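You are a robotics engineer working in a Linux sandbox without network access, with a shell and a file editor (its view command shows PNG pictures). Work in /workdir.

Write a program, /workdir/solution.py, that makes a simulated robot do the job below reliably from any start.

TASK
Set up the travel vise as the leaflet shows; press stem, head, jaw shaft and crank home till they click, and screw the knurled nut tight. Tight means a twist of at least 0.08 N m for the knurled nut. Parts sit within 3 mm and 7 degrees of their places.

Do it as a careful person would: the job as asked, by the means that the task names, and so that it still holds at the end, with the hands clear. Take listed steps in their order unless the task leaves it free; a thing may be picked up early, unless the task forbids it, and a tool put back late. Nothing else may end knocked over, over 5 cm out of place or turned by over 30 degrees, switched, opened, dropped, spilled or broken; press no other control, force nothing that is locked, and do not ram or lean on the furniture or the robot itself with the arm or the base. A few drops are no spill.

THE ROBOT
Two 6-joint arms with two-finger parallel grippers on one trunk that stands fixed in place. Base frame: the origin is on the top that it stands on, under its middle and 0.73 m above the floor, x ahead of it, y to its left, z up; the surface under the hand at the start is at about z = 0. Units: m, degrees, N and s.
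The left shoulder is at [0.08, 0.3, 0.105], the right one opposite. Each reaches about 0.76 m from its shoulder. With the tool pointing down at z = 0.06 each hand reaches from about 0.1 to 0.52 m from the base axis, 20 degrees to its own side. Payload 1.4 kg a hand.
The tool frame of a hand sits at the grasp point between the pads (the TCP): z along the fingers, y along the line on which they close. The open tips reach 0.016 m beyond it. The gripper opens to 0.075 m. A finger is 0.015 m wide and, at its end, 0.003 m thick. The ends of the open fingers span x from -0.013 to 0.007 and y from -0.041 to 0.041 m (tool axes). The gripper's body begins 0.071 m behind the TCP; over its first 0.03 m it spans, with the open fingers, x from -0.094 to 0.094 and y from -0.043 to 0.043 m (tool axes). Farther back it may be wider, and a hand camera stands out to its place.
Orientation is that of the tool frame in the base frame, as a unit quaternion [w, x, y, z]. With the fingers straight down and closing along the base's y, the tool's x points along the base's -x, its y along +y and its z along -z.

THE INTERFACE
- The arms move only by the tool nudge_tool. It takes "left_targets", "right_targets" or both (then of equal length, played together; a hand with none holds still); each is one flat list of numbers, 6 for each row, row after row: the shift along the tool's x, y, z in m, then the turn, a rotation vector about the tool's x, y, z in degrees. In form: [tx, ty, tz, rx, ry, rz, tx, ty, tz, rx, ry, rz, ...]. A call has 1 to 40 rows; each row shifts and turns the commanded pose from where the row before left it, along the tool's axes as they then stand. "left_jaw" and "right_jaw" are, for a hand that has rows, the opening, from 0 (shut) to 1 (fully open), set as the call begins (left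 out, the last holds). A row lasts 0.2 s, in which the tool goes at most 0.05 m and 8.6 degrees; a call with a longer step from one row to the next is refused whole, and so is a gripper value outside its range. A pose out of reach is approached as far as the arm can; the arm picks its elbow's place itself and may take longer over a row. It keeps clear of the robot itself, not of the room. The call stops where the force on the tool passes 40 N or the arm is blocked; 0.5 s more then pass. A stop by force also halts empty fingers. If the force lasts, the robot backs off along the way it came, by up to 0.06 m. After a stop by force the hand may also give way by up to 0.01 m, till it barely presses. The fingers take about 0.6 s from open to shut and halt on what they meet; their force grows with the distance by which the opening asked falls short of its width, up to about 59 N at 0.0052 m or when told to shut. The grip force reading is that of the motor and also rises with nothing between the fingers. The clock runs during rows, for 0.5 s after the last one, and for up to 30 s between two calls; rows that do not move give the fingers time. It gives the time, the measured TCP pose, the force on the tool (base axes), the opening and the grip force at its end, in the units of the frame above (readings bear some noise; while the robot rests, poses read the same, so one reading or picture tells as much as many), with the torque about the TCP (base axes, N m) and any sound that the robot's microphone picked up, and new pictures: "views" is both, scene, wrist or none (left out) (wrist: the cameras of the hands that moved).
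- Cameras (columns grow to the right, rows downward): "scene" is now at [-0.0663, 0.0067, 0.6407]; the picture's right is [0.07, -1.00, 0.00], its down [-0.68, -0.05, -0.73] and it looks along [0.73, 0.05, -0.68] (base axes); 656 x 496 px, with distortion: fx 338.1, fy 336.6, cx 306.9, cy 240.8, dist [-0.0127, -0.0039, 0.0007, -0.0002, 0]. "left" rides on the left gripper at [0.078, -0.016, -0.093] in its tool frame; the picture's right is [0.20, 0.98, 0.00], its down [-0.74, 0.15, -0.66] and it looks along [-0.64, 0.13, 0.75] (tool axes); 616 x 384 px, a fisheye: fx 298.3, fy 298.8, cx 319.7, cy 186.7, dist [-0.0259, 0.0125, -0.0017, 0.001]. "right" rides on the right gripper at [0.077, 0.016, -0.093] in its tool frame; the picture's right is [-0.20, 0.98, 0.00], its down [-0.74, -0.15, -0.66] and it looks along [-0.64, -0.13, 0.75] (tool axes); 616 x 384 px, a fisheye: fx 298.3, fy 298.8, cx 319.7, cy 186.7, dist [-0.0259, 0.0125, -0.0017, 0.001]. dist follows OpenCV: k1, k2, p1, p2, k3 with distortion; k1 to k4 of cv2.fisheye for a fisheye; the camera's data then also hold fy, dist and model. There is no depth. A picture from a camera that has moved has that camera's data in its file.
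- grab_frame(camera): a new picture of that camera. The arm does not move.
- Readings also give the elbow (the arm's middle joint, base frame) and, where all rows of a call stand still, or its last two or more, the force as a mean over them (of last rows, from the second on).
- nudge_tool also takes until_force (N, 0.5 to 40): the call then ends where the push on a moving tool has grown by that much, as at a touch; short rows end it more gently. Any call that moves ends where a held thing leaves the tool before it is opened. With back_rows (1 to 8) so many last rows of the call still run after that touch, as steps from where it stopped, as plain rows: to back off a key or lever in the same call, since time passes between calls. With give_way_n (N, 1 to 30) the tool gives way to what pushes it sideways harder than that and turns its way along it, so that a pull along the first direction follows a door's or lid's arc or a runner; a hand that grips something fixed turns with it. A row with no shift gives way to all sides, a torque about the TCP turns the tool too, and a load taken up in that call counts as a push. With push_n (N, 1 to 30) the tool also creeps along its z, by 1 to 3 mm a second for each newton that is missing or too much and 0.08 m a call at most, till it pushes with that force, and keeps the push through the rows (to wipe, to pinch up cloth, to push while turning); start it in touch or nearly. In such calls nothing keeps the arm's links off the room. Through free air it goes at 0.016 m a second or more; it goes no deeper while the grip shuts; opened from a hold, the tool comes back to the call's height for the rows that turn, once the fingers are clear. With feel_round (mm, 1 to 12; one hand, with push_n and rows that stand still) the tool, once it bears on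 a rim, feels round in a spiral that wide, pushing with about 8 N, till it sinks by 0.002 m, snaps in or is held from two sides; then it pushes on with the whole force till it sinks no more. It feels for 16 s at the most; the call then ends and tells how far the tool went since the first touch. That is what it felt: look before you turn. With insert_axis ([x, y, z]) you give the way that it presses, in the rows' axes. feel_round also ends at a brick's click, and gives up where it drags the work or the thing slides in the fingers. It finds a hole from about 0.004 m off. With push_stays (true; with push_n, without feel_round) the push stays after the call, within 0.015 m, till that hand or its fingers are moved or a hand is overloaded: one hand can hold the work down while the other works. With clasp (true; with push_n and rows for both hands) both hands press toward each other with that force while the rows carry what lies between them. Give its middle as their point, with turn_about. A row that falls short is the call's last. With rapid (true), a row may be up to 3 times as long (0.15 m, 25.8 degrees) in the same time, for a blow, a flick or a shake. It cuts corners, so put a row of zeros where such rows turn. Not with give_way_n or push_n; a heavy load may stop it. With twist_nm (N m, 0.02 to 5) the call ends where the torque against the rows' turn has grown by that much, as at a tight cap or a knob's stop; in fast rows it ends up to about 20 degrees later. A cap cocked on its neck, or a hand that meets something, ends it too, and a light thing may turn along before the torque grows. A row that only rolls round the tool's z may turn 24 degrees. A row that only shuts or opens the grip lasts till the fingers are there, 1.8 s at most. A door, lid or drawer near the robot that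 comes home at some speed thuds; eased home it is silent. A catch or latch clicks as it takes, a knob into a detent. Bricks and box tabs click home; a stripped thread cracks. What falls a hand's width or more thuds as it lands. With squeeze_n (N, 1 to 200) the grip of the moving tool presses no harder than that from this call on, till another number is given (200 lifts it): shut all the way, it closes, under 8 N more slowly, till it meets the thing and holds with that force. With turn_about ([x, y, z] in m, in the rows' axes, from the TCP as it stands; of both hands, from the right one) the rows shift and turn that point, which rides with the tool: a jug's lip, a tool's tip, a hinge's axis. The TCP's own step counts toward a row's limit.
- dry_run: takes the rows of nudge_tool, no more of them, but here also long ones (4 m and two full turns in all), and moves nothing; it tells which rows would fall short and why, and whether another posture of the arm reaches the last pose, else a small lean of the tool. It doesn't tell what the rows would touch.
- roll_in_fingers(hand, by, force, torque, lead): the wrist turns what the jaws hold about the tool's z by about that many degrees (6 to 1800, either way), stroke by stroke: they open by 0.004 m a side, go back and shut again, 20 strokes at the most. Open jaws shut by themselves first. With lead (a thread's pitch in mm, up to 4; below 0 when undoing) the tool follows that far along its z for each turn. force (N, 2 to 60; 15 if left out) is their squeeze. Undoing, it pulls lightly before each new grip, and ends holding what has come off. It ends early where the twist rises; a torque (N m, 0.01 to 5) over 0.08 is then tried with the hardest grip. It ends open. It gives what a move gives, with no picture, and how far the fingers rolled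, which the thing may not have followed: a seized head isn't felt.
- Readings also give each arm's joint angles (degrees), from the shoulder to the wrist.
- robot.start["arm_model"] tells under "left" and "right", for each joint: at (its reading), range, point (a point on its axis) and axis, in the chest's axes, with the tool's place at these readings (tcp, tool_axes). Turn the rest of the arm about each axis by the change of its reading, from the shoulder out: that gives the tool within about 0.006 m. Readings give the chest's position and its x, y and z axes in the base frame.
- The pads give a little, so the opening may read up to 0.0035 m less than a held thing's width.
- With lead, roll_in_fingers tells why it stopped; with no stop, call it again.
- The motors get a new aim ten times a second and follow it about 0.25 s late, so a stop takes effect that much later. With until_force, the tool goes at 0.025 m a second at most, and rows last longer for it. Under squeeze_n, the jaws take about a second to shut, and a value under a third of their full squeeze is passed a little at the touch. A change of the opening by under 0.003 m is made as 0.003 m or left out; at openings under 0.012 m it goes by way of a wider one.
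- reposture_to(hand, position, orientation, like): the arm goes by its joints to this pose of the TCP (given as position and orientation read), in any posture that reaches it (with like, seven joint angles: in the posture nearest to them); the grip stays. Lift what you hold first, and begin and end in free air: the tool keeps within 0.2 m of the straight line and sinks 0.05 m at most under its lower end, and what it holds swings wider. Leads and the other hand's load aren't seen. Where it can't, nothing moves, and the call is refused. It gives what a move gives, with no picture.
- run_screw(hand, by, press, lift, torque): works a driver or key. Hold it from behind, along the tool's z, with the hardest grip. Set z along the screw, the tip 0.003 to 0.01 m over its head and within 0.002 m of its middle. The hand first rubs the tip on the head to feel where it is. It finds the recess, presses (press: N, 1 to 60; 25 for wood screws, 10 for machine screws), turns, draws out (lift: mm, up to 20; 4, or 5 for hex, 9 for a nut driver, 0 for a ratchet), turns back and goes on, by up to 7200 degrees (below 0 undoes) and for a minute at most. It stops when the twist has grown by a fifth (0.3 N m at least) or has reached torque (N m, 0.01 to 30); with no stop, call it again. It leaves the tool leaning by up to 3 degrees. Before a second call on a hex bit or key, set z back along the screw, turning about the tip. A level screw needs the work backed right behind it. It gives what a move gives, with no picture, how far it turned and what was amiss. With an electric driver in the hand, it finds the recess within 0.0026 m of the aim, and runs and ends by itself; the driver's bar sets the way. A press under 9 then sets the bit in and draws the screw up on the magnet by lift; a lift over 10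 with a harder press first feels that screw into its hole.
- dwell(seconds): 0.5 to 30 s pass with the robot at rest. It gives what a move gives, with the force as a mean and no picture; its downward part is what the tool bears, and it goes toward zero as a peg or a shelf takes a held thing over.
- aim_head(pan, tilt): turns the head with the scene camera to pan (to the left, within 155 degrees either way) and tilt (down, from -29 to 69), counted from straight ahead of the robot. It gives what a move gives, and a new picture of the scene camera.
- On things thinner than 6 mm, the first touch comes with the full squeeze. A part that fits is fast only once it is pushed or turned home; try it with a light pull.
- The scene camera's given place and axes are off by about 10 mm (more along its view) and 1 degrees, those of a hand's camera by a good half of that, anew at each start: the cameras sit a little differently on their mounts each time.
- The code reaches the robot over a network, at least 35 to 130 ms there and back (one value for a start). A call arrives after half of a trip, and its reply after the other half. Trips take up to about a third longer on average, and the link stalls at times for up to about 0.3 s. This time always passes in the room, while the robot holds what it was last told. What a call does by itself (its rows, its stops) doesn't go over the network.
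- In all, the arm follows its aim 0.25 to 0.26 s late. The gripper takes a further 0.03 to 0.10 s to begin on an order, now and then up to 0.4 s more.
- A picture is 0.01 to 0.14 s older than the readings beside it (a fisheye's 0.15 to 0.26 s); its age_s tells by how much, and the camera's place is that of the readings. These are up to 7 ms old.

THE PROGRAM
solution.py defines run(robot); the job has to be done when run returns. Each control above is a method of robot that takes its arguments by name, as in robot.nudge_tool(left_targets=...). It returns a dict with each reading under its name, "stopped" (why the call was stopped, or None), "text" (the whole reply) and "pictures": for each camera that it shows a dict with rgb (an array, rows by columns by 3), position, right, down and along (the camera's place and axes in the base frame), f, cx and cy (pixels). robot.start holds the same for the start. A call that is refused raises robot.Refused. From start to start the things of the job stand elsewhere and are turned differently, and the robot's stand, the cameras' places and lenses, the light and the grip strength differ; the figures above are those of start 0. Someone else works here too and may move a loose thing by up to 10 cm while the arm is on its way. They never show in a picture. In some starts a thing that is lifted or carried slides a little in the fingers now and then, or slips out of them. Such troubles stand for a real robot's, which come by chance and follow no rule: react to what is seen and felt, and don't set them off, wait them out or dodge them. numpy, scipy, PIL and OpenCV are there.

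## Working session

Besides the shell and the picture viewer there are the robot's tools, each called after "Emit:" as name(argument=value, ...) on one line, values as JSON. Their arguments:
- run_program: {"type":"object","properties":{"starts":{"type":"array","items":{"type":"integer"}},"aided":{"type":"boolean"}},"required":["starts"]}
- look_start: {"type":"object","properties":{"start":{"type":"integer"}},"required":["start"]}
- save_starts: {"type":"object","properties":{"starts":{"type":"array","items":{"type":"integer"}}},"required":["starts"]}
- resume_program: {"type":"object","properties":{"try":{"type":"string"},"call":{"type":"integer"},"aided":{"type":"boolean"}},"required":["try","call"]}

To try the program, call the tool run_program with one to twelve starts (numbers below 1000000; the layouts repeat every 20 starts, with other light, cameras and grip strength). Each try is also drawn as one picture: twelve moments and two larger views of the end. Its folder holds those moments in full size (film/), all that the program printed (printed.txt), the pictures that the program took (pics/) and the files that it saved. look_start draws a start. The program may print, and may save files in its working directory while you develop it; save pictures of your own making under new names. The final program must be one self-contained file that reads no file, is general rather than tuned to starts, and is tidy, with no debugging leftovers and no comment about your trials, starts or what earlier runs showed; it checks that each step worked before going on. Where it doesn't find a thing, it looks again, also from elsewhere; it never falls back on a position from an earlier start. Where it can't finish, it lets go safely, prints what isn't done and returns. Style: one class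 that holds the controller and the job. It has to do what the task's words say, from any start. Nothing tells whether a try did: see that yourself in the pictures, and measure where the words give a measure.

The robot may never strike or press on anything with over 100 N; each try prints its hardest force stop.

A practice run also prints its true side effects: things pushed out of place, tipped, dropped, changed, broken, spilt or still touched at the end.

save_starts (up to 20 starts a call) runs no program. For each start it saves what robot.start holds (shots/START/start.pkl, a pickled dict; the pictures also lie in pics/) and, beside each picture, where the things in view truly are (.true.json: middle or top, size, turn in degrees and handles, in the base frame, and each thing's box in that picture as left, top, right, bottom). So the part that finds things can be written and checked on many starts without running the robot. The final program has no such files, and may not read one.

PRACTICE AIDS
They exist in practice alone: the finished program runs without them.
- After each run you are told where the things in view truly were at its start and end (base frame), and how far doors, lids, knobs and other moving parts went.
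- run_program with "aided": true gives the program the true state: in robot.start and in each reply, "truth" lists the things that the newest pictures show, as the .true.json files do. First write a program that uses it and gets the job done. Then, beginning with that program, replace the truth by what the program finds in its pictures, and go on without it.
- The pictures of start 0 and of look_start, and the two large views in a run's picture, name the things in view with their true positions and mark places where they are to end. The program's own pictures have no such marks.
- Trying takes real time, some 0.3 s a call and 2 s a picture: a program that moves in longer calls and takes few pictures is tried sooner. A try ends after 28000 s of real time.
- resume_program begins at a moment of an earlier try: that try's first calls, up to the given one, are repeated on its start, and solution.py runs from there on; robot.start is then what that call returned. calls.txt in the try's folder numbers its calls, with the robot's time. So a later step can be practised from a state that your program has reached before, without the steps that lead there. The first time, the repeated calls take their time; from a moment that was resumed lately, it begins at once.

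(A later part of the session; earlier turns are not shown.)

```bash
cd /workdir; cat src/i_act.py
```

```text
    # ------------------------------------------------------------ finding

    def nearest_hands(self, point):
        """The free hands, the nearest first."""
        return sorted((hand for hand in HANDS if not self.held(hand) and hand != self.helper),
                      key=lambda hand: np.linalg.norm(self.arms[hand].base - point))

    def visit(self, points, name=None, distance=0.18, slope=0.8):
        """Brings a free hand's camera to where it sees points. Gives the hand, or None."""
        hands = self.nearest_hands(points.mean(0))
        for attempt, hand in enumerate(hands[:1] + hands):
            if attempt and other_hand(hand) in hands:
                self.park(other_hand(hand))
            if self.aim_camera(hand, points, name, distance, slope):
                return hand
        return None

    def confirm(self, name, knocked=False):
        """Looks closely at the place where a part is thought to be, and follows it if it lies farther off."""
        shape, first = MODELS[name], carry(self.world(name), LOOKS[name].anchor)
        for _ in range(3):
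            point = carry(self.world(name), LOOKS[name].anchor)
            hand = self.visit(carry(self.world(name), shape.spots[::6]), name, 0.16 + shape.radius)
            view = hand and self.look(hand)
            if not (hand and any(self.spot(view, hand, name, point, reach, knocked) for reach in (0.06, 0.17))):
                break
            if np.linalg.norm(carry(self.world(name), LOOKS[name].anchor) - point) < 0.04:
                self.things[name].rough = False
                return True
        self.misleading.append((name, first))
        self.forget(name)
        return False

    def outlooks(self, name):
        """Pictures in which to look for a lost part: from above, then from the hands all over the table."""
        for hand in self.nearest_hands(0 * X):
            self.park(hand)
        for _ in range(2):
            yield 'scene', self.picture('scene')
        for x, y in itertools.product((0.2, 0.36, 0.52), (0, -0.18, 0.18, -0.36, 0.34)):
            hand = self.visit(np.array([[x, y, 0]]), distance=0.28)
            if hand:
                yield hand, self.look(hand)

    def find_in_vise(self, name):
        """Looks whether a part has stayed in its seat, or somewhere on its way there."""
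        fit, shape = FITS[name], MODELS[name]
        seats = [fit.seats[0] @ shift(-depth * fit.way) for depth in np.arange(0.003, fit.travel, 0.01)]
        hand = self.visit(np.vstack([carry(self.world(fit.parent) @ seat, shape.spots[::25]) for seat in seats]), None, 0.2)
        if not hand:
            return False
        view, loose = self.look(hand), spread(3, 1 + 4 * np.abs(fit.way))
        place = inverse(self.world(EYES[hand])) @ self.world(fit.parent)
        best = max((match(view, shape, place @ seat, 2 * loose, self.screens(hand)) for seat in seats), key=quality)
        if quality(best) < SURE + 0.05 or best.seen.share < 0.3:
            return False
        self.attach(name, fit.parent, inverse(place) @ best.place, loose)
        self.absorb(name, EYES[hand], best)
        return True

    def find(self, name):
        """Makes sure of where a part is."""
        knocked, parent = name in self.fumbled, FITS[name].parent if name in FITS else None
        if name in self.things and self.things[name].rough and self.things[name].parent in self.done:
            self.forget(name)
        if name in self.things and (not self.things[name].rough or self.confirm(name, knocked)):
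            return
        if knocked and parent in self.done and self.find_in_vise(name):
            return
        for camera, view in self.outlooks(name):
            if self.spot(view, camera, name, knocked=knocked) and self.confirm(name, knocked):
                return
        self.misleading = []
        self.fumbled.add(name)
        raise RuntimeError(f'the {name} was not found')

    # ------------------------------------------------------------ taking and leaving

    def withdraw(self, hand):
        """Draws a hand back along its fingers."""
        self.glide(hand, self.reachable(hand, self.world(hand) @ shift(-HOVER * Z)), 0.008, gain=0)

    def missing(self, view, name):
        """Whether a part should show in a picture and doesn't, nor anything that is joined to it. If so, it has to be
        looked for anew."""
        whole = self.done if name in self.done else [name]
        verdicts = [view.seen.get(part) for part in whole]
        if False in verdicts and True not in verdicts:
            self.things[whole[0]].rough = True
        return self.things[whole[0]].rough

    def reach_for(self, hand, name, grip, opening):
        """Brings the open fingers round a part. False if it is not where it was."""
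        planned = self.world(name)
        self.travel(hand, self.reachable(hand, planned @ grip @ shift(-HOVER * Z)), opening)
        for back in (HOVER, HOVER / 2):
            self.settle(hand, self.reachable(hand, self.world(name) @ grip @ shift(-back * Z)), 2 * MM, 3)
            if self.missing(self.look(hand, name), name):
                return False
            if np.greater(gap(planned @ grip, self.world(name) @ grip), (0.012, 10 if name != 'nut' else 180)).any():
                return False
        self.glide(hand, self.world(name) @ grip @ shift(-4 * MM * Z), 0.005)
        self.settle(hand, self.world(name) @ grip)
        return True

    def shut(self, hand, width, force=200):
        """Grips something of a width; if the fingers find something else, they open again and withdraw."""
        opening = self.arms[hand].opening
        self.set_jaw(hand, 0, squeeze_n=force)
        if -4.5 * MM < self.arms[hand].opening - width < 2 * MM:
            return True
        self.set_jaw(hand, opening)
        self.withdraw(hand)
        return False

    def pick(self, name, move):
        """Grips a part and lifts it. False if it was not where it was thought to be."""
        hand, grip, width = move.hand, GRIPS[name].poses[move.grip], GRIPS[name].widths[move.grip]
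        if not self.reach_for(hand, name, grip, move.opening):
            return False
        miss = (inverse(self.world(name) @ grip) @ self.world(hand))[:3, 3] * [1, 0, 1]
        if not self.shut(hand, width):
            self.things[name].rough = True
            return False
        pads, droop = adjoint(grip @ shift(PAD)), 6 if name == 'pedestal' else 1.5
        self.attach(name, hand, inverse(grip @ shift(miss)), pads @ spread(droop, [0.8, 0.4, 0.8]) @ pads.T)
        self.arms[hand].burden = WEIGHTS.get(name, 0.3)
        if not self.entered(name):
            self.glide(hand, shift(LIFT * Z) @ self.world(hand), 0.006)
        self.check_hold(hand, name)
        return True

    def check_hold(self, hand, name):
        """Looks how a part sits in the fingers; if it does not show as it should, it may have slid or swung far."""
        pads = adjoint(inverse(self.things[name].local) @ shift(PAD))
        for loose in (spread(0, 0), spread([4, 12, 4], [5, 0.5, 5]), spread([4, 30, 4], [6, 0.5, 6])):
            if self.arms[hand].opening < 1 * MM:
                raise RuntimeError(f'the {name} slipped out of the fingers')
            self.loosen(name, pads @ loose @ pads.T)
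            if self.look(hand, name).seen[name] is not False:
                return
        raise RuntimeError(f'the {name} does not sit in the fingers as it should')

    def let_go(self, hand, extra=0.016):
        width = self.arms[hand].opening
        self.set_jaw(hand, width + 0.006)
        self.set_jaw(hand, width + extra)

    def lower(self, name, tool, heights):
        """Lowers a held part through heights over a pose of the tool until it bears, and lets go of it."""
        hand = self.things[name].parent
        for height in heights:
            self.glide(hand, shift(height * Z) @ tool, gain=0)
            if self.world(hand)[2, 3] - tool[2, 3] - height > 3.5 * MM:
                break
        self.arms[hand].burden = 0
        self.glide(hand, shift(-2 * MM * Z) @ self.world(hand), gain=0)
        reached = self.world(name)
        self.let_go(hand)
        self.lay(name, reached, 3, 2)
        self.things[name].rough = True
        self.withdraw(hand)

    def put(self, name, place, checked=True):
        """Sets a held part down on the table."""
        hand = self.things[name].parent

        def tool(height):
            return shift(height * Z) @ place @ inverse(self.things[name].local)
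        self.travel(hand, tool(LIFT))
        self.settle(hand, tool(0.012), 1.5 * MM)
        if checked:
            self.check_hold(hand, name)
        self.settle(hand, tool(0.006), 1.5 * MM)
        self.lower(name, tool(0), np.arange(4, -9 if checked else -18, -1.5) * MM)
        if name not in self.fumbled:
            self.things[name].rough = False
            self.things[name].rough = not self.look(hand, name).seen[name]

    def set_down(self, name, overturn=False):
        """Puts a held part on a free place of the table, however it sits in the fingers; if need be it is let go
        leaning, or right where it is. To overturn it, it is laid on another of its sides."""
        self.fumbled.add(name)
        hand, (places, costs) = self.things[name].parent, self.stages(name)
        arm, obstacles = self.arms[hand], self.obstacles(hand, (other_hand(hand),)) + self.clutter
        alike = places[:, 2, :3] @ self.world(name)[2, :3]
        usual = np.max([places[:, 2, :3] @ stance.pose[2, :3] for stance in LOOKS[name].stances], axis=0) > 0.95
        costs = costs + (20 * (alike > 0.95) - 3 * usual if overturn else -2 * alike)
        leans = np.vstack([self.random.normal(size=(len(places), 3)) * [k, k, 0] for k in range(0, 36, 3)])
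        places, costs = np.tile(places, (12, 1, 1)), np.tile(costs, 12) + np.linalg.norm(leans, axis=1) / 8
        places[:, :3, :3] = Rotation.from_rotvec(leans * DEG).as_matrix() @ places[:, :3, :3]
        places[:, 2, 3] = 0.005 - (places[:, 2, :3] @ HULLS[name].T).min(1)
        tools, opening = places @ inverse(self.things[name].local), arm.opening + 0.016
        costs += sum(self.strain(hand, t) for t in (tools, shift(LIFT * Z) @ tools, tools @ shift(-HOVER * Z)))

        def roomy(k):
            q = angles_for(arm.base, np.array([tools[k], shift(LIFT * Z) @ tools[k], tools[k] @ shift(-HOVER * Z)]))
            return self.clearance(hand, q, opening, obstacles, floor=0.003) > 0.004
        for k in itertools.islice((k for k in np.argsort(costs)[:np.isfinite(costs).sum()] if roomy(k).all()), 3):
            path = self.way_to(hand, angles_for(arm.base, shift(LIFT * Z) @ tools[k]), None)
            if path:
                self.follow(hand, path, None)
                return self.put(name, places[k], checked=False)
        height = carry(self.world(name), HULLS[name])[:, 2].min()
        self.lower(name, self.world(hand), -np.arange(0, height + 0.012, 2 * MM))

    def haul(self, name):
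        """Lifts a part out of a corner and sets it down in the open, or on another side if it lay there already."""
        overturn = name in self.fumbled and self.room_on_table(name, self.world(name)[None], False) > 0.012
        hand, grip, opening = self.plan_haul(name)
        if self.reach_for(hand, name, grip, opening):
            self.set_jaw(hand, 0, squeeze_n=25)
            middle = carry(inverse(grip), HANDLES.get(name, MODELS[name].middle))
            self.attach(name, hand, shift(-middle * Y) @ inverse(grip), spread(10, 3))
            if self.arms[hand].opening < 1 * MM:
                raise RuntimeError(f'the {name} escaped the fingers')
            self.glide(hand, shift(LIFT * Z) @ self.world(hand), 0.006)
            self.set_down(name, overturn)

    def fetch(self, name, aside=False):
        """Takes a part with a grip in which it can go to its seat, or only puts it aside. Gives the move."""
        for k in range(8):
            self.find(name)
            move = self.move = self.plan(name, aside)
            if move is None and (k > 4 or self.entered(name)):
                break
            if move is None:
                self.haul(name)
            elif self.pick(name, move):
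                if move.seat is not None:
                    return move
                self.put(name, move.place)
                if aside:
                    return move
        raise RuntimeError(f'the {name} could not be taken')

    # ------------------------------------------------------------ fitting

    def offset(self, name, seat):
        """Where the mouth of a part is, from its place when the part sits in its seat."""
        fit = FITS[name]
        return carry(inverse(self.world(fit.parent) @ seat) @ self.world(name), fit.mouth) - fit.mouth

    def depth(self, name, seat):
        """How far a part still has to go."""
        return -self.offset(name, seat) @ FITS[name].way

    def entered(self, name, lead=2 * MM):
        """Whether a part is in its place in the vise, at least by a lead."""
        fit = FITS.get(name)
        return bool(fit and fit.parent in self.done and -0.01 < self.depth(name, fit.seats[0]) < fit.travel - lead
                    and np.linalg.norm(np.cross(self.offset(name, fit.seats[0]), fit.way)) < 6 * MM)

    def holding(self, name, seat, depth, aside=0 * X, wiggle=0):
        """The tool's pose that holds a part at this depth before its seat; wiggles tip and turn it about its mouth."""
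        fit = FITS[name]
        tip = turn(turn(fit.way, 145 * wiggle)[:3, :3] @ Y, 2 * (wiggle > 0)) @ turn(fit.way, (0, 2, -2)[wiggle % 3])
        return (self.world(fit.parent) @ seat @ shift(fit.mouth + aside - depth * fit.way) @ tip @ shift(-fit.mouth)
                @ inverse(self.things[name].local))

    def pushing(self, hand, tool, force):
        """The command that holds a pose and pushes with a force at the pads."""
        return self.command_for(hand, tool) + self.give(hand, self.angles(hand), force, PAD)

    def push(self, hand, tool, force, rows=2):
        """Holds a pose and pushes; a hand that steadies the vise pushes back."""
        aims = {hand: self.pushing(hand, tool, force)}
        if self.steady_aim is not None:
            aims[self.helper] = self.steady_aim + self.give(self.helper, self.angles(self.helper), -force, PAD)
        rows = max(rows, *(int(np.abs(aim - self.arms[h].aim).max() / (3 * DEG)) + 1 for h, aim in aims.items()))
        self.drive({h: np.linspace(self.arms[h].aim, aim, rows + 1)[1:] for h, aim in aims.items()})

    def way(self, name):
        return self.world(FITS[name].parent)[:3, :3] @ FITS[name].way

    def feed(self, name, seat, until, step, most):
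        """Moves a held part on toward its seat. Where it catches, the push grows to a force and it is wiggled."""
        hand, force, stalls, depth = self.things[name].parent, 0, 0, self.depth(name, seat)
        while depth > until and stalls < (2 if depth < HOME else most + 2):
            self.push(hand, self.holding(name, seat, depth - step, wiggle=max(stalls - 2, 0)), force * self.way(name))
            if depth - self.depth(name, seat) > 0.8 * MM:
                depth, stalls, force = self.depth(name, seat), 0, max(force - 0.5, 0)
            else:
                stalls, force = stalls + 1, min(force + 1, most)
        return depth

    def seek(self, name, seat, until):
        """Rubs a held part round the mouth of its place in a growing spiral, till it drops in."""
        hand, fit, depth = self.things[name].parent, FITS[name], self.depth(name, seat)
        middle, radius, offset = 0 * X, 1.5 * MM, self.offset(name, seat)
        for angles in np.arange(0, 10 * 360, 30).reshape(-1, 4):
            lead, roll = min(depth, self.depth(name, seat)) - 2 * MM, 3 * np.sin(angles[0] * 0.4 * DEG)
            tools = [self.holding(name, seat @ turn(fit.way, roll), lead, middle + radius * aside)
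                     for aside in around(fit.way, Y, angles)]
            self.drive({hand: [self.pushing(hand, tool, self.way(name)) for tool in tools]})
            before, offset = offset, self.offset(name, seat)
            aside = offset - (offset @ fit.way) * fit.way
            if self.depth(name, seat) < max(until, depth - 2.5 * MM) or np.linalg.norm(aside) > 6 * MM:
                return
            middle = middle - 0.3 * aside
            radius += (0.25 if np.linalg.norm(offset - before) > 1.5 * MM else 0.7) * MM
            if radius > 0.013:
                return

    def centre(self, name, seat):
        """Takes into the filter that the mouth of a held part is in its place."""
        fit = FITS[name]
        sideways = (np.eye(3) - np.outer(fit.way, fit.way)) / (0.6 * MM)
        rows = sideways @ np.c_[-skew(fit.mouth), np.eye(3)]
        self.loosen(name, spread(0, 1.5))
        self.update(self.relative(name, fit.parent), rows.T @ rows, -rows.T @ sideways @ self.offset(name, seat))

    def watch(self, name, seat, slope, across):
        """Brings the free hand's camera to where it sees a held part and its place."""
        hand, fit = other_hand(self.things[name].parent), FITS[name]
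        mouth = carry(self.world(fit.parent) @ seat, fit.mouth - fit.travel * fit.way)
        points = mouth + 0.014 * np.array([Z, -Z, Z / 2, -Z / 2, X / 2, -X / 2, Y / 2, -Y / 2])
        if self.aim_camera(hand, points - 0.012 * self.way(name) * (name in BRACING), None, 0.22, slope, across):
            self.helper = hand

    def brace(self, name, seat):
        """Grips the vise with the free hand, to push back against a part that goes in from the side."""
        hand, part, fit = BRACING[name].hand, BRACING[name].part, FITS[name]
        grips, step = GRIPS[part], self.handling(part, self.world(part)[None], 0 * X)
        way, tools = self.world(fit.parent)[:3, :3] @ fit.way, self.world(part) @ grips.poses
        costs = step.costs[0, HANDS.index(hand)] + grips.costs + 3 * np.abs(tools[:, 2, 1]) + tools[:, :3, 2] @ way
        costs[np.abs(grips.widths - BRACING[name].width * MM) > MM] = np.inf
        for margin, k in itertools.product((0.018, 0.008), np.argsort(costs)[:min(np.isfinite(costs).sum(), 30)]):
            holder = [(solids, shift(depth * way) @ place, margin) for solids, place in self.arm_solids(other_hand(hand))
                      for depth in (0, self.depth(name, seat))]
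            opening = self.passable(part, hand, grips, k, tools[k], 0 * X, holder)
            if opening:
                break
        else:
            raise RuntimeError(f'no hold on the {part} was found')
        self.helper = hand
        if not (self.reach_for(hand, part, grips.poses[k], opening) and self.shut(hand, grips.widths[k])):
            raise RuntimeError(f'the {part} could not be held')
        self.steady_aim = self.arms[hand].aim
        self.loosen('pedestal', table_spread(self.world('pedestal'), 0 * X, 0.5, 0.7, 0.1))

    def dismiss(self):
        """The helping hand lets go of the vise, if it holds it, and goes away."""
        hand, bracing = self.helper, self.steady_aim is not None
        self.helper = self.steady_aim = None
        if bracing:
            self.let_go(hand)
            self.loosen('pedestal', table_spread(self.world('pedestal'), 0 * X, 1, 1.5, 0.1))
            self.withdraw(hand)
            self.look(hand)
        if hand:
            self.park(hand)

    def align(self, name, seat, distances):
        """Brings a held part in line with its place, a little short of it, till new pictures change nothing."""
        hand, travel = self.things[name].parent, FITS[name].travel
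        for distance in distances:
            self.settle(hand, self.holding(name, seat, travel + distance))
            before = self.holding(name, seat, travel)
            self.check_hold(hand, name)
            if self.helper:
                self.look(self.helper)
            if distance == distances[-1] and gap(before, self.holding(name, seat, travel))[0] < 0.6 * MM:
                break

    def engage(self, name, seat):
        """Starts a held part into its place; after a miss it draws back and looks anew."""
        hand, fit = self.things[name].parent, FITS[name]
        inside = fit.travel - (2 if name == 'nut' else 5) * MM
        for _ in range(3):
            if not self.helper:
                self.watch(name, seat, 0.45, self.world(fit.parent)[:3, 3] - self.world(EYES[hand])[:3, 3])
            self.align(name, seat, (0.012, 0.005, 0.005, 0.005))
            self.settle(hand, self.holding(name, seat, fit.travel + 0.004), 0.6 * MM)
            for distance in (3, 2, 1, 0):
                self.glide(hand, self.holding(name, seat, fit.travel + distance * MM), gain=0.4)
            if self.feed(name, seat, inside, 2.5 * MM, 2) > inside:
                self.seek(name, seat, inside)
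                self.feed(name, seat, inside, 2.5 * MM, 4)
            self.check_hold(hand, name)
            if name == 'nut':
                inside = min(inside, self.depth(name, seat) - 2 * MM)
            if self.start_thread(seat) if name == 'nut' else self.entered(name, 3.5 * MM):
                return self.centre(name, seat)
            self.push(hand, self.holding(name, seat, fit.travel + 0.006), 0 * X)
        raise RuntimeError(f'the {name} did not go in')

    def strength(self, hand, way):
        """The hardest push along a way before the command leads the hand too far or the fingers slide."""
        give = self.give(hand, self.angles(hand), way, PAD)
        return min(STRONGEST, 23.5 * DEG / np.abs(give).max())

    def press(self, name, seat):
        """Pushes a part home with a growing force, until it clicks."""
        hand, way, depth = self.things[name].parent, self.way(name), self.depth(name, seat)
        most = min(self.strength(pusher, way) for pusher in (hand, self.helper) if pusher)
        for k, force in enumerate(np.minimum(np.arange(6, 40, 2), most)):
            depth = max(min(depth, self.depth(name, seat) + force * FLEX), 0)
            self.push(hand, self.holding(name, seat, depth - 2 * MM, wiggle=max(k - 5, 0)), force * way, 3)
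            if name in self.clicked:
                break
        self.push(hand, self.holding(name, seat, 0 if name in self.clicked else depth), 0 * X, 5)
        if name not in self.clicked:
            raise RuntimeError(f'the {name} did not click')

    def slide(self, name, seat):
        """Takes a collar down the stem until it bears."""
        hand, depth = self.things[name].parent, self.feed(name, seat, 0, 5 * MM, 9)
        if depth > HOME:
            raise RuntimeError(f'the {name} jammed')
        self.push(hand, self.holding(name, seat, depth - 2 * MM), 4 * self.way(name))

    def stroke(self, seat):
        """The angles from a seat of the nut, clockwise, between which the hand that holds it can turn."""
        hand, angles = self.things['nut'].parent, np.arange(0, 101, 10)
        ends = []
        for sign in (-1, 1):
            tools = np.array([self.holding('nut', seat @ turn(-Z, sign * a), FITS['nut'].travel) for a in angles])
            rooms = self.clearance(hand, angles_for(self.arms[hand].base, tools), 0.028, self.obstacles(hand, self.done))
            ends.append(sign * angles[np.cumprod((self.strain(hand, tools) < np.inf) & (rooms > 5 * MM))[1:].sum()])
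        if ends[1] - ends[0] < 80:
            raise RuntimeError('the wrist cannot turn the nut in this grip')
        return ends

    def swing(self, seat, angle, depth, force=0):
        """Turns the hand about the stud to an angle from a seat of the nut, and pushes. Gives the twist it meets."""
        hand, start = self.things['nut'].parent, -heading(inverse(self.world('head') @ seat) @ self.world('nut'))
        angles = np.linspace(start, angle, int(abs(angle - start) / 7) + 3)[1:]
        self.drive({hand: [self.pushing(hand, self.holding('nut', seat @ turn(-Z, a), depth), -force * Z) for a in angles]})
        return self.now[hand + '_ft_torque'][2]

    def start_thread(self, seat):
        """Turns the nut back and then on, and tries it with a light pull."""
        self.dismiss()
        for angle, force in zip(self.stroke(seat), (2, 4)):
            self.swing(seat, angle, self.depth('nut', seat) - 1.5 * MM, force)
        self.swing(seat, angle, self.depth('nut', seat), 1)
        depth = self.depth('nut', seat)
        self.swing(seat, angle, depth + 2 * MM, -3)
        if self.depth('nut', seat) < depth + 2.2 * MM and self.entered('nut', 0):
            return True
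        for angle in (angle, 0):
            self.swing(seat, angle, FITS['nut'].travel + 0.006)
        return False

    def screw(self, seat):
        """Turns the nut down stroke by stroke, until the fingers slip on it with more twist than makes it tight.
        A first stroke with open fingers tells the wrist's own friction; the last turn takes the head's play back."""
        hand, (first, last), height = self.things['nut'].parent, self.stroke(seat), 2 * MM
        idle, twists = [], []
        while len(twists) < 200:
            self.push(hand, self.world(hand), 0 * X)
            self.set_jaw(hand, 0.028)
            self.swing(seat, first, height)
            self.settle(hand, self.holding('nut', seat @ turn(-Z, first), height), 0.7 * MM, 4)
            if idle and not self.shut(hand, 0.018, 34 if len(twists) < 140 else 50):
                self.lose('nut')
                raise RuntimeError('the nut did not stay on the stud')
            angles = np.arange(first + 20, last + 1, 20)
            if not idle:
                idle = [self.swing(seat, angle, height) for angle in angles]
                continue
            for angle in angles:
                twists.append(self.swing(seat, angle, height, 1.5 * (len(twists) < 40)) - np.mean(idle))
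                recent = np.sort(twists[-5:])
                if len(recent) == 5 and recent[2] > TIGHT and recent[4] > 1.4 * TIGHT:
                    self.swing(seat, angle - 6, height)
                    return
        raise RuntimeError('the nut did not come tight')

    def insert(self, name, seat):
        """Brings a held part to its seat in the vise, or on from where it sits. A stem that sticks, or is held too
        much from the side, is left to drop in before it is pressed."""
        hand, fit, entered = self.things[name].parent, FITS[name], self.entered(name)
        if not entered:
            self.travel(hand, self.holding(name, seat, fit.travel + 0.012))
        if name in BRACING:
            for slope, across in () if entered else ((0.9, 0 * X), (0.1, self.way(name))):
                self.watch(name, seat, slope, across)
                self.align(name, seat, (0.012, 0.007))
            self.brace(name, seat)
        if not entered:
            self.engage(name, seat)
        if name not in BRACING:
            self.dismiss()
        if name == 'nut':
            self.screw(seat)
        elif fit.clicks:
            stuck = self.feed(name, seat, 0, 5 * MM, 3) > 2 * HOME
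            if name != 'stem' or entered or not stuck and steep(name, self.world(hand)):
                self.press(name, seat)
        else:
            self.slide(name, seat)

    def leave(self, name, depth):
        """Lets go of a part at a depth before its seat, and looks at it. True if it shows."""
        hand, fit = self.things[name].parent, FITS[name]
        self.push(hand, self.world(hand), 0 * X)
        self.let_go(hand)
        self.arms[hand].burden = 0
        loose = spread(3, 1 + (1 if name in self.clicked else 3) * np.abs(fit.way))
        self.attach(name, fit.parent, fit.seats[0] @ shift(-depth * fit.way), loose)
        self.withdraw(hand)
        self.dismiss()
        return self.look(hand, name).seen[name]
```

```bash
cd /workdir; cat src/c_vision.py src/e_find.py
```

```text
# ---------------------------------------------------------------- pictures

ORIENTATIONS = 8
BLURS = (1.0, 2.2, 4.5, 9.0)


def view_of(picture):
    """A picture with its lens, the camera's pose as it is read, and its edges."""
    rgb = picture['rgb'].astype(np.float32)
    axes = Rotation.from_matrix(np.array([picture['right'], picture['down'], picture['along']]).T).as_matrix()
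    plain = cv2.morphologyEx(cv2.GaussianBlur(rgb, (0, 0), 0.7), cv2.MORPH_OPEN, np.ones((3, 3), np.uint8))
    return Record(rgb=rgb, read=pose(axes, picture['position']), focal=np.array([picture['f'], picture['fy']]),
                  centre=np.array([picture['cx'], picture['cy']]), dist=np.array(picture['dist']),
                  fisheye=picture['model'] == 'fisheye', size=np.array(rgb.shape[1::-1]), maps={},
                  slopes=[cv2.Sobel(plain, -1, dx, 1 - dx, scale=0.125) for dx in (1, 0)],
                  light=cv2.GaussianBlur(plain.mean(2), (0, 0), 2) + 40)


def project(view, points):
    """The pixels of points in the camera's frame."""
    k = view.dist
    radial = np.hypot(points[..., 0], points[..., 1]) + 1e-12
    if view.fisheye:
        angle = np.arctan2(radial, points[..., 2])
        flat = points[..., :2] * (angle * np.polyval([k[3], k[2], k[1], k[0], 1], angle ** 2) / radial)[..., None]
    else:
        flat = points[..., :2] / np.maximum(points[..., 2:], radial[..., None] / 2)
        square = (flat ** 2).sum(-1, keepdims=True)
        lean = k[3:1:-1]
        flat = flat * (np.polyval([k[4], k[1], k[0], 1], square) + 2 * (flat @ lean)[..., None]) + square * lean
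    return flat * view.focal + view.centre


def rays_of(view, pixels):
    """The directions, in the camera's frame, in which pixels look."""
    def direction(flat):
        radial = np.linalg.norm(flat, axis=-1, keepdims=True) + 1e-9
        angle = radial if view.fisheye else np.arctan(radial)
        return np.concatenate([flat / radial * np.sin(angle), np.cos(angle)], axis=-1)
    flat = (pixels - view.centre) / view.focal
    for _ in range(4):
        flat = flat + (pixels - project(view, direction(flat))) / view.focal
    return direction(flat)


def in_picture(view, points):
    pixels = project(view, points)
    return ((pixels > 4) & (pixels < view.size - 5)).all(-1) & (unit(points)[..., 2] > 0.55)


def sample(image, pixels):
    grid = pixels.astype(np.float32).reshape(len(pixels), -1, 2)
    values = cv2.remap(image, grid, None, cv2.INTER_LINEAR, borderMode=cv2.BORDER_REPLICATE)
    return values.reshape(pixels.shape[:-1] + image.shape[2:])


def ramp(values, zero, one):
    return np.clip((values - zero) / (one - zero), 0, 1)


def colour_maps(view):
    """For each colour of the models, how well each pixel fits it."""
    smooth = np.log(cv2.GaussianBlur(view.rgb, (0, 0), 0.8) + 6)
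    red, blue = smooth[..., 0] - smooth[..., 1], smooth[..., 2] - smooth[..., 1]
    level = smooth.mean(2)
    level = level - np.percentile(level[::4, ::4], 70)
    grey = ramp(np.hypot(red, blue), 0.38, 0.22)
    return np.array([grey * ramp(level, -0.2, -0.45),
                     ramp(-blue - red, 0.12, 0.28) * ramp(red, -0.15, -0.05) * ramp(red + 0.4 * blue, 0.35, 0.2),
                     ramp(red + 0.7 * blue, 0.25, 0.45),
                     ramp(blue - red, 0.45, 0.7) * ramp(blue, 0.15, 0.3),
                     grey * ramp(level, -0.9, -0.4),
                     grey * ramp(level, -0.4, -0.1),
                     ramp(red, 0.15, 0.25) * ramp(red, 0.8, 0.6)])


def edge_evidence(across, along, light):
    """How much the slopes across and along a line speak for an edge there, from 0 to 1."""
    strength = np.maximum(across - along, 0) / light ** 2
    return strength / (strength + 0.04 ** 2)


def maps_of(view, level):
    """Edge evidence by orientation, and the colour maps, both widened for a search at this level."""
    if level not in view.maps:
        if level == 0:
            gx, gy = view.slopes
            xx, xy, yy = ((a * b).sum(2) for a, b in ((gx, gx), (gx, gy), (gy, gy)))
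            edges = []
            for angle in np.arange(ORIENTATIONS) * np.pi / ORIENTATIONS:
                c, s = np.float32(np.cos(angle)), np.float32(np.sin(angle))
                across = c * c * xx + 2 * c * s * xy + s * s * yy
                edges.append(edge_evidence(across, 2 * (xx + yy - across), view.light))
            view.maps[0] = np.concatenate([edges, colour_maps(view)]).astype(np.float32)
        else:
            size = 2 * int(BLURS[level] * 0.5) + 1
            view.maps[level] = np.array([
                cv2.GaussianBlur(cv2.dilate(m, np.ones((size, size), np.uint8)) if i < ORIENTATIONS else m,
                                 (0, 0), BLURS[level] * 0.5) for i, m in enumerate(maps_of(view, 0))])
    return view.maps[level]


def pixel_motion(view, place, points):
    """The pixels of a thing's points, and how they move with a twist of the thing."""
    seen = carry(place, points)
    pixels = project(view, seen)
    by_shift = np.stack([(project(view, seen + 1e-5 * place[:3, i]) - pixels) / 1e-5 for i in range(3)], -1)
    return pixels, np.concatenate([np.cross(points[:, None], by_shift), by_shift], -1)


def screen_of(solids, place, margin):
    """Solids at a place in the camera's frame, as something that hides what lies behind it."""
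    middles = carry(place, np.array([s.middle for s in solids]))
    sines = (np.array([s.radius for s in solids]) + margin) / np.linalg.norm(middles, axis=1)
    return Record(solids=solids, back=inverse(place), margin=margin, toward=unit(middles),
                  cosines=np.where(sines < 1, np.sqrt(np.abs(1 - sines ** 2)), -1))


def hidden(points, others):
    """Which points in the camera's frame lie behind one of the screens."""
    hit, rays = np.zeros(len(points), bool), unit(points)
    for other in others:
        ahead = (rays @ other.toward.T > other.cosines).any(0)
        if ahead.any():
            hit |= blocked(itertools.compress(other.solids, ahead), other.back[:3, 3], carry(other.back, points),
                           other.margin)
    return hit


def outline(view, shape, place, others=()):
    """The edges and face spots of a thing that the camera sees, and their share of all that face it."""
    eye = inverse(place)[:3, 3]

    toward = unit(eye - shape.points)
    left, right = (toward * shape.left).sum(1), (toward * shape.right).sum(1)
    rim = left * right <= 0
    index = np.nonzero(rim | ((shape.kinds > 0) & (np.minimum(left, right) > 0.15)))[0]
    facing = (unit(eye - shape.spots) * shape.spot_normals).sum(1)
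    spots = np.nonzero(facing > 0.2)[0]
    both = np.vstack([shape.points[index], shape.spots[spots]])
    bare = ~blocked(shape.solids, eye, both)
    visible = bare & in_picture(view, carry(place, both)) & ~hidden(carry(place, both), others)
    index, spots = index[visible[:len(index)]], spots[visible[len(index):]]
    points = shape.points[index]
    pixels, motion = pixel_motion(view, place, points)
    tangents = np.einsum('nij,nj->ni', motion[:, :, 3:], shape.tangents[index])
    lengths = np.linalg.norm(tangents, axis=1) * shape.lengths[index]
    normals = unit(tangents[:, ::-1] * [1, -1])
    outward = unit(np.cross(toward[index], shape.tangents[index]))
    outward *= np.sign((outward * (shape.left + shape.right)[index]).sum(1, keepdims=True) + 1e-9)
    normals *= np.sign(np.einsum('ni,nij,nj->n', normals, motion[:, :, 3:], outward))[:, None]
    beside = points + outward * np.linalg.norm(eye - points, axis=1, keepdims=True) * 2 / view.focal[0]
    outer = rim[index] & ~blocked(shape.solids, eye, eye + 3 * (beside - eye), 0)
    return Record(points=points, pixels=pixels, motion=motion, normals=normals, lengths=lengths, outer=outer,
                  weights=lengths * np.where(outer | (shape.kinds[index] == 2), 1, 0.35), index=index,
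                  colours=shape.colours[index], spots=shape.spots[spots], spot_colours=shape.spot_colours[spots],
                  spot_weights=facing[spots], share=visible.sum() / max(bare.sum(), 1))


def probes(view, seen, place, count):
    """Where to read the maps to score a fit: pixels, their motion, the maps' numbers and weights."""
    def spaced(weights, number):
        return np.searchsorted(np.cumsum(weights), (np.arange(number) + 0.5) / number * weights.sum())
    e = spaced(seen.weights, count)
    angle = np.arctan2(seen.normals[e, 1], seen.normals[e, 0])
    groups = [(seen.pixels[e], seen.motion[e], np.rint(angle / np.pi * ORIENTATIONS).astype(int) % ORIENTATIONS, 0.6)]
    if len(seen.spots):
        shares = np.bincount(seen.spot_colours, seen.spot_weights)[seen.spot_colours]
        s = spaced(seen.spot_weights / np.sqrt(shares), count // 2)
        groups.append((*pixel_motion(view, place, seen.spots[s]), ORIENTATIONS + seen.spot_colours[s], 0.4))
    distinct = seen.lengths * (seen.outer & (seen.colours < STEEL))
    if distinct.any():
        o = spaced(distinct, count // 2)
        groups.append((seen.pixels[o] + 3.5 * seen.normals[o], seen.motion[o], ORIENTATIONS + seen.colours[o], -0.2))
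    pixels, motion, layers = (np.concatenate([g[i] for g in groups]) for i in range(3))
    return pixels, motion, layers, np.concatenate([np.full(len(g[0]), g[3] / len(g[0])) for g in groups])


def scores(view, level, probe, twists):
    pixels, motion, layers, weights = probe
    moved = (twists @ motion.reshape(-1, 6).T).astype(np.float32) + (pixels.ravel() + 0.5).astype(np.float32)
    u, v = (np.clip(moved[:, i::2].astype(np.int32), 0, view.size[i] - 1) for i in range(2))
    return maps_of(view, level).ravel()[(layers * view.size[1] + v) * view.size[0] + u] @ weights


def search(view, shape, place, covariance, others=(), particles=1200):
    """The best scoring twist within the covariance, by a swarm that narrows from coarse to fine."""
    seen = outline(view, shape, place, others)
    if seen.lengths.sum() < 15:
        return np.zeros(6), -1.0
    probe = probes(view, seen, place, 100)
    random = np.random.default_rng(0)
    root = np.linalg.cholesky(covariance)
    effect = probe[1].reshape(-1, 6) @ root
    gains, axes = np.linalg.eigh(effect.T @ effect / len(effect))
    first = min(np.searchsorted(BLURS, np.sqrt(gains[-1]) / 3), len(BLURS) - 1)
    swarm = random.normal(size=(2 * particles, 6)) * 1.2
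    swarm[0] = 0
    for level in [first] + [k for k in range(first, -1, -1) for _ in range(2)]:
        value = scores(view, level, probe, swarm @ root.T) - 0.004 * (swarm ** 2).sum(1)
        best = swarm[np.argsort(-value)[:particles // 20]]
        steps = random.normal(size=(particles, 6)) / np.sqrt(3 + np.abs(gains) / (0.6 * BLURS[level]) ** 2) @ axes.T
        swarm = np.vstack([best, best[random.integers(len(best), size=particles)] + steps])
    return root @ best[0], value.max()


def refine(view, shape, prior, covariance, twist, others=()):
    """Fits the edges to a fraction of a pixel. Gives the pose, its information matrix and its score."""
    stiffness = np.zeros((7, 7))
    stiffness[:6, :6], stiffness[6, 6] = np.linalg.inv(covariance), 1 / 0.3 ** 2
    place, swell = prior @ from_twist(twist), 0.0
    for reach in (3.5, 2.5, 2.0, 1.5):
        seen = outline(view, shape, place, others)
        if seen.lengths.sum() < 15:
            return None
        offsets = np.arange(-reach - 0.5, reach + 0.6, 0.5)
        line = seen.pixels[:, None] + offsets[:, None] * seen.normals[:, None]
        gx, gy = (sample(g, line) for g in view.slopes)
        across = ((gx * seen.normals[:, :1, None] + gy * seen.normals[:, 1:, None]) ** 2).sum(2)
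        along = (gx ** 2 + gy ** 2).sum(2) - across
        slope = np.sqrt(across)
        peaks = (slope[:, 1:-1] >= slope[:, :-2]) & (slope[:, 1:-1] > slope[:, 2:])
        peak = 1 + np.argmax(peaks * slope[:, 1:-1] * np.exp(-(offsets[1:-1] / reach) ** 2), axis=1)
        n = np.arange(len(peak))
        before, top, after = (slope[n, peak + i] for i in (-1, 0, 1))
        found = offsets[peak] + np.clip(0.25 * (after - before) / np.maximum(2 * top - before - after, 1e-6), -0.5, 0.5)
        trust = peaks.any(1) * edge_evidence(across[n, peak], 2 * along[n, peak], sample(view.light, seen.pixels))
        rows = np.c_[np.einsum('ni,nij->nj', seen.normals, seen.motion), seen.outer]
        weights = trust * seen.weights / max(6, seen.weights.sum() / 50) / 0.35 ** 2
        state = np.r_[to_twist(inverse(prior) @ place), 0]
        step = np.r_[np.zeros(6), swell]
        for _ in range(4):
            robust = weights / (1 + ((found - rows @ step) / (0.35 * reach)) ** 2) ** 2
            information = rows.T @ (rows * robust[:, None])
            step = np.linalg.solve(information + stiffness, rows.T @ (robust * found) - stiffness @ state)
        pull = rows.T @ (robust * (found - rows @ step))
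        place, swell = place @ from_twist(step[:6]), step[6]
    share = information[:6, 6] / (information[6, 6] + stiffness[6, 6])
    misses = found - rows @ step
    matched = trust * np.exp(-(misses / 1.2) ** 2)
    colour = scores(view, 0, probes(view, seen, place, 160), step[None, :6])[0]
    return Record(place=place, information=information[:6, :6] - np.outer(share, information[6, :6]), pull=pull[:6],
                  edges=matched @ seen.weights / seen.weights.sum(), score=colour, length=seen.weights.sum(),
                  holes=matched @ (seen.weights * (shape.kinds[seen.index] == 2)) / seen.weights.sum(), seen=seen)


def match(view, shape, prior, covariance, others=(), particles=600):
    """Searches and refines; a weak fit that lies far from the prior is searched once more from there."""
    fit = refine(view, shape, prior, covariance, search(view, shape, prior, covariance, others, particles)[0], others)
    if 0.4 < quality(fit) < 0.78 and np.greater(gap(prior, fit.place), (2 * MM, 2)).any():
        twist = search(view, shape, fit.place, covariance / 3, others, particles)[0]
        twist = to_twist(inverse(prior) @ fit.place @ from_twist(twist))
        fit = max(fit, refine(view, shape, prior, covariance, twist, others), key=quality)
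    return fit


def quality(fit):
    return -1.0 if fit is None else (fit.edges + fit.score) / 2


# ---------------------------------------------------------------- finding things

REGION = np.array([[0.07, -0.62], [0.68, 0.52]])


def resting(name, up):
    """A thing's model, and its pose when it rests on the table with this direction up."""
    rotation = Rotation.align_vectors([Z], [unit(np.array(up, float))])[0].as_matrix()
    return Record(shape=MODELS[name], pose=pose(rotation, -Z * (MODELS[name].corners @ rotation[2]).min()), stand=None)


def standing(name, stand):
    """The same for a thing in its stand."""
    return Record(shape=model(MODELS[name].solids + MODELS[stand].solids), pose=resting(stand, Z).pose, stand=stand)


def looks(colour, anchor, area, period, stances, knocked=()):
    """How a thing shows: a colour, a point (mm) that has it, the least area (mm2) of it there, the turn after which
    it looks the same, the ways in which it is laid out, and the ways in which it may lie after a fall."""
    return Record(colour=colour, anchor=np.array(anchor) * MM, area=area, period=period, stances=stances,
                  knocked=list(knocked))


LOOKS = {
    'pedestal': looks(DARK, (35, 0, 8), 900, 360, [resting('pedestal', Z)]),
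    'screen': looks(BLUE, (0, 0, 9), 100, 360, [resting('screen', Z)],
                    [resting('screen', up) for up in ((0.45, -0.89, 0), (-0.45, 0.89, 0), (0, 0.69, -0.73), -Y)]),
    'rest': looks(RED, (0, 0, 9), 100, 360, [resting('rest', Z)],
                  [resting('rest', up) for up in ((-0.05, 0.98, 0.19), (-0.05, -0.98, 0.19), (0.21, 0, -0.98))]),
    'shaft': looks(BRASS, (35, 0, 0), 40, 360, [standing('shaft', 'cradle')], [resting('shaft', Z)]),
    'stem': looks(RED, (0, 0, 90), 10, 360, [standing('stem', 'holder')], [resting('stem', X)]),
    'head': looks(DARK, (0, 0, -5), 200, 360, [resting('head', up) for up in (Y, -Y, Z)],
                  [resting('head', up) for up in (X, -X, (-0.85, 0, 0.52), (0.91, 0, 0.42))]),
    'crank': looks(BRASS, (-7, 0, 0), 50, 360, [resting('crank', up) for up in ((0, 1, 0.125), (0, -1, 0.125), -X)],
                   [resting('crank', (0.96, 0, -0.27))]),
    'sleeve': looks(BRASS, (0, 0, 18), 100, 90, [resting('sleeve', Z)], [resting('sleeve', X)]),
    'nut': looks(BRASS, (0, 0, 7), 40, 1, [resting('nut', Z)], [resting('nut', X), resting('nut', -Z)]),
}


def table_spread(world, anchor, degrees, millimetres, lean):
    """The covariance of a thing that may turn about a point and slide on the table."""
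    to_own = adjoint(shift(anchor) @ pose(world[:3, :3].T))
    return to_own @ spread([lean, lean, degrees], [millimetres, millimetres, lean]) @ to_own.T


def detect(view, camera, look, stances, others, wanted, tries, lean):
    """Looks for a thing wherever its colour shows, at the places on the table that are wanted. Gives the fits,
    best first; their worth is raised where holes show, and lowered where the colour reaches beyond the thing."""
    mask = maps_of(view, 0)[ORIENTATIONS + look.colour] > 0.3
    every = mask.sum() // 15000 + 1
    patches = cv2.connectedComponents(mask.astype(np.uint8))[1][mask][::every]
    rays = rays_of(view, np.argwhere(mask)[::every, ::-1].astype(float))
    keep = np.nonzero(in_picture(view, rays) & (rays @ camera[2, :3] < -0.2))[0]
    height = max(carry(stance.pose, look.anchor)[2] for stance in stances)
    keep = keep[~hidden(rays[keep] * ((height - camera[2, 3]) / (rays[keep] @ camera[2, :3]))[:, None], others)]
    rays, patches = rays[keep], patches[keep]
    back, guesses = inverse(camera), []
    for stance in stances:
        anchor = carry(stance.pose, look.anchor)
        points = carry(camera, rays * ((anchor[2] - camera[2, 3]) / (rays @ camera[2, :3]))[:, None])
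        points = points[wanted(points[:, :2])]
        cells, member = np.unique(np.floor(points[:, :2] / max(0.04, 0.12 * camera[2, 3])), axis=0, return_inverse=True)
        period = look.period if abs(stance.pose[2, 2]) > 0.9 else 360
        for cell in range(len(cells)):
            spots = points[member.ravel() == cell]
            middle = spots.mean(0)
            distance = np.linalg.norm(middle - camera[:3, 3])
            if len(spots) * every * (distance / view.focal[0]) ** 2 < look.area * MM ** 2:
                continue
            moves = np.array([np.r_[0, 0, k * DEG, spot - middle] for k in (-5, 0, 5)
                              for spot in spots[::len(spots) // 80 + 1]])
            for yaw in range(0, period, 15):
                world = shift(middle) @ turn(Z, yaw) @ shift(-anchor) @ stance.pose
                seen = outline(view, stance.shape, back @ world)
                if seen.share > 0.5 and seen.lengths.sum() > 15:
                    twists = moves @ adjoint(inverse(world) @ shift(middle)).T
                    value = scores(view, 1 if distance > 0.3 else 2, probes(view, seen, back @ world, 50), twists)
                    guesses.append((value.max(), stance, world @ from_twist(twists[value.argmax()])))
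    fits, taken = [], []
    for _, stance, world in sorted(guesses, key=lambda guess: -guess[0]):
        near = [other for other in taken if gap(other @ shift(look.anchor), world @ shift(look.anchor))[0] < 0.02]
        if len(near) > tries / 2 or any(gap(other, world)[1] < 20 for other in near):
            continue
        taken.append(world)
        covariance = table_spread(world, look.anchor, 7, 4, lean)
        twist, _ = search(view, stance.shape, back @ world, covariance, others, particles=400)
        fit = refine(view, stance.shape, back @ world, covariance, twist, others)
        if fit is not None and fit.seen.share > 0.5:
            inside = hidden(2 * rays, [screen_of(stance.shape.solids, fit.place, 1.5 * fit.place[2, 3] / view.focal[0])])
            touched = np.isin(patches, patches[inside])
            fit.stance = stance
            shadowy = view.fisheye and look.colour == DARK
            beyond = 1 - inside.sum() / max(touched.sum(), 1)
            fit.worth = quality(fit) + 0.25 * fit.holes - (0.1 if shadowy else 0.3) * beyond
            fits.append(fit)
        if len(taken) == tries:
            break
    return sorted(fits, key=lambda fit: -fit.worth)


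def in_region(points):
    return ((points > REGION[0]) & (points < REGION[1])).all(-1)


def find_leaflets(view, camera, others):
    """The poses of the boards that stand behind the parts."""
    back, shape, fits = inverse(camera), MODELS['leaflet'], []
    for x, y in itertools.product((0.47, 0.55, 0.63), np.arange(-0.4, 0.7, 0.07)):
        covariance = spread([0.7, 0.7, 2], [30, 25, 4])
        twist, value = search(view, shape, back @ shift([x, y, 0]), covariance, others, particles=300)
        if value > 0.5:
            fit = refine(view, shape, back @ shift([x, y, 0]), covariance, twist, others)
            if quality(fit) > 0.6 and fit.seen.share > 0.4:
                fits.append(fit)
    found = []
    for fit in sorted(fits, key=lambda fit: -quality(fit)):
        if all(gap(fit.place, other.place)[0] > 0.42 for other in found):
            found.append(fit)
    return found


def find_clutter(view, camera, others):
    """Obstacles for whatever else stands out from the table: a prism over each patch, as high as it can be."""
    step = 2.5 * MM
    grid = np.stack(np.meshgrid(*(np.arange(a, b, step) for a, b in REGION.T), [0], indexing='ij'), -1)[:, :, 0]
    points = carry(inverse(camera), grid)
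    top = sample(cv2.GaussianBlur(view.rgb, (0, 0), 0.8), project(view, points))
    covered = hidden(points.reshape(-1, 3), others).reshape(top.shape[:2]) | ~in_picture(view, points)
    bare = cv2.dilate(covered.astype(np.uint8), np.ones((5, 5), np.uint8)) == 0
    usual = cv2.medianBlur(top.astype(np.uint8), 41)[::12, ::12][bare[::12, ::12]]
    tones, surfaces = (np.log(colours + 15.0) @ (np.eye(3) - 0.2) for colours in (top, usual))
    odd = bare & (KDTree(surfaces).query(tones)[0] > 0.17)
    count, patches = cv2.connectedComponents(cv2.morphologyEx(odd.astype(np.uint8), cv2.MORPH_OPEN, np.ones((3, 3))))
    found = []
    for patch in (grid[patches == k] for k in range(1, count)):
        away = np.linalg.norm(patch[:, :2] - camera[:2, 3], axis=1)
        height = min(np.ptp(away) * camera[2, 3] / away.max(), 0.045)
        if 12 < len(patch) < 3000:
            found.append(([solid(np.vstack([patch, patch + height * Z]) / MM, DARK)], np.eye(4), 2 * MM))
    return found
```

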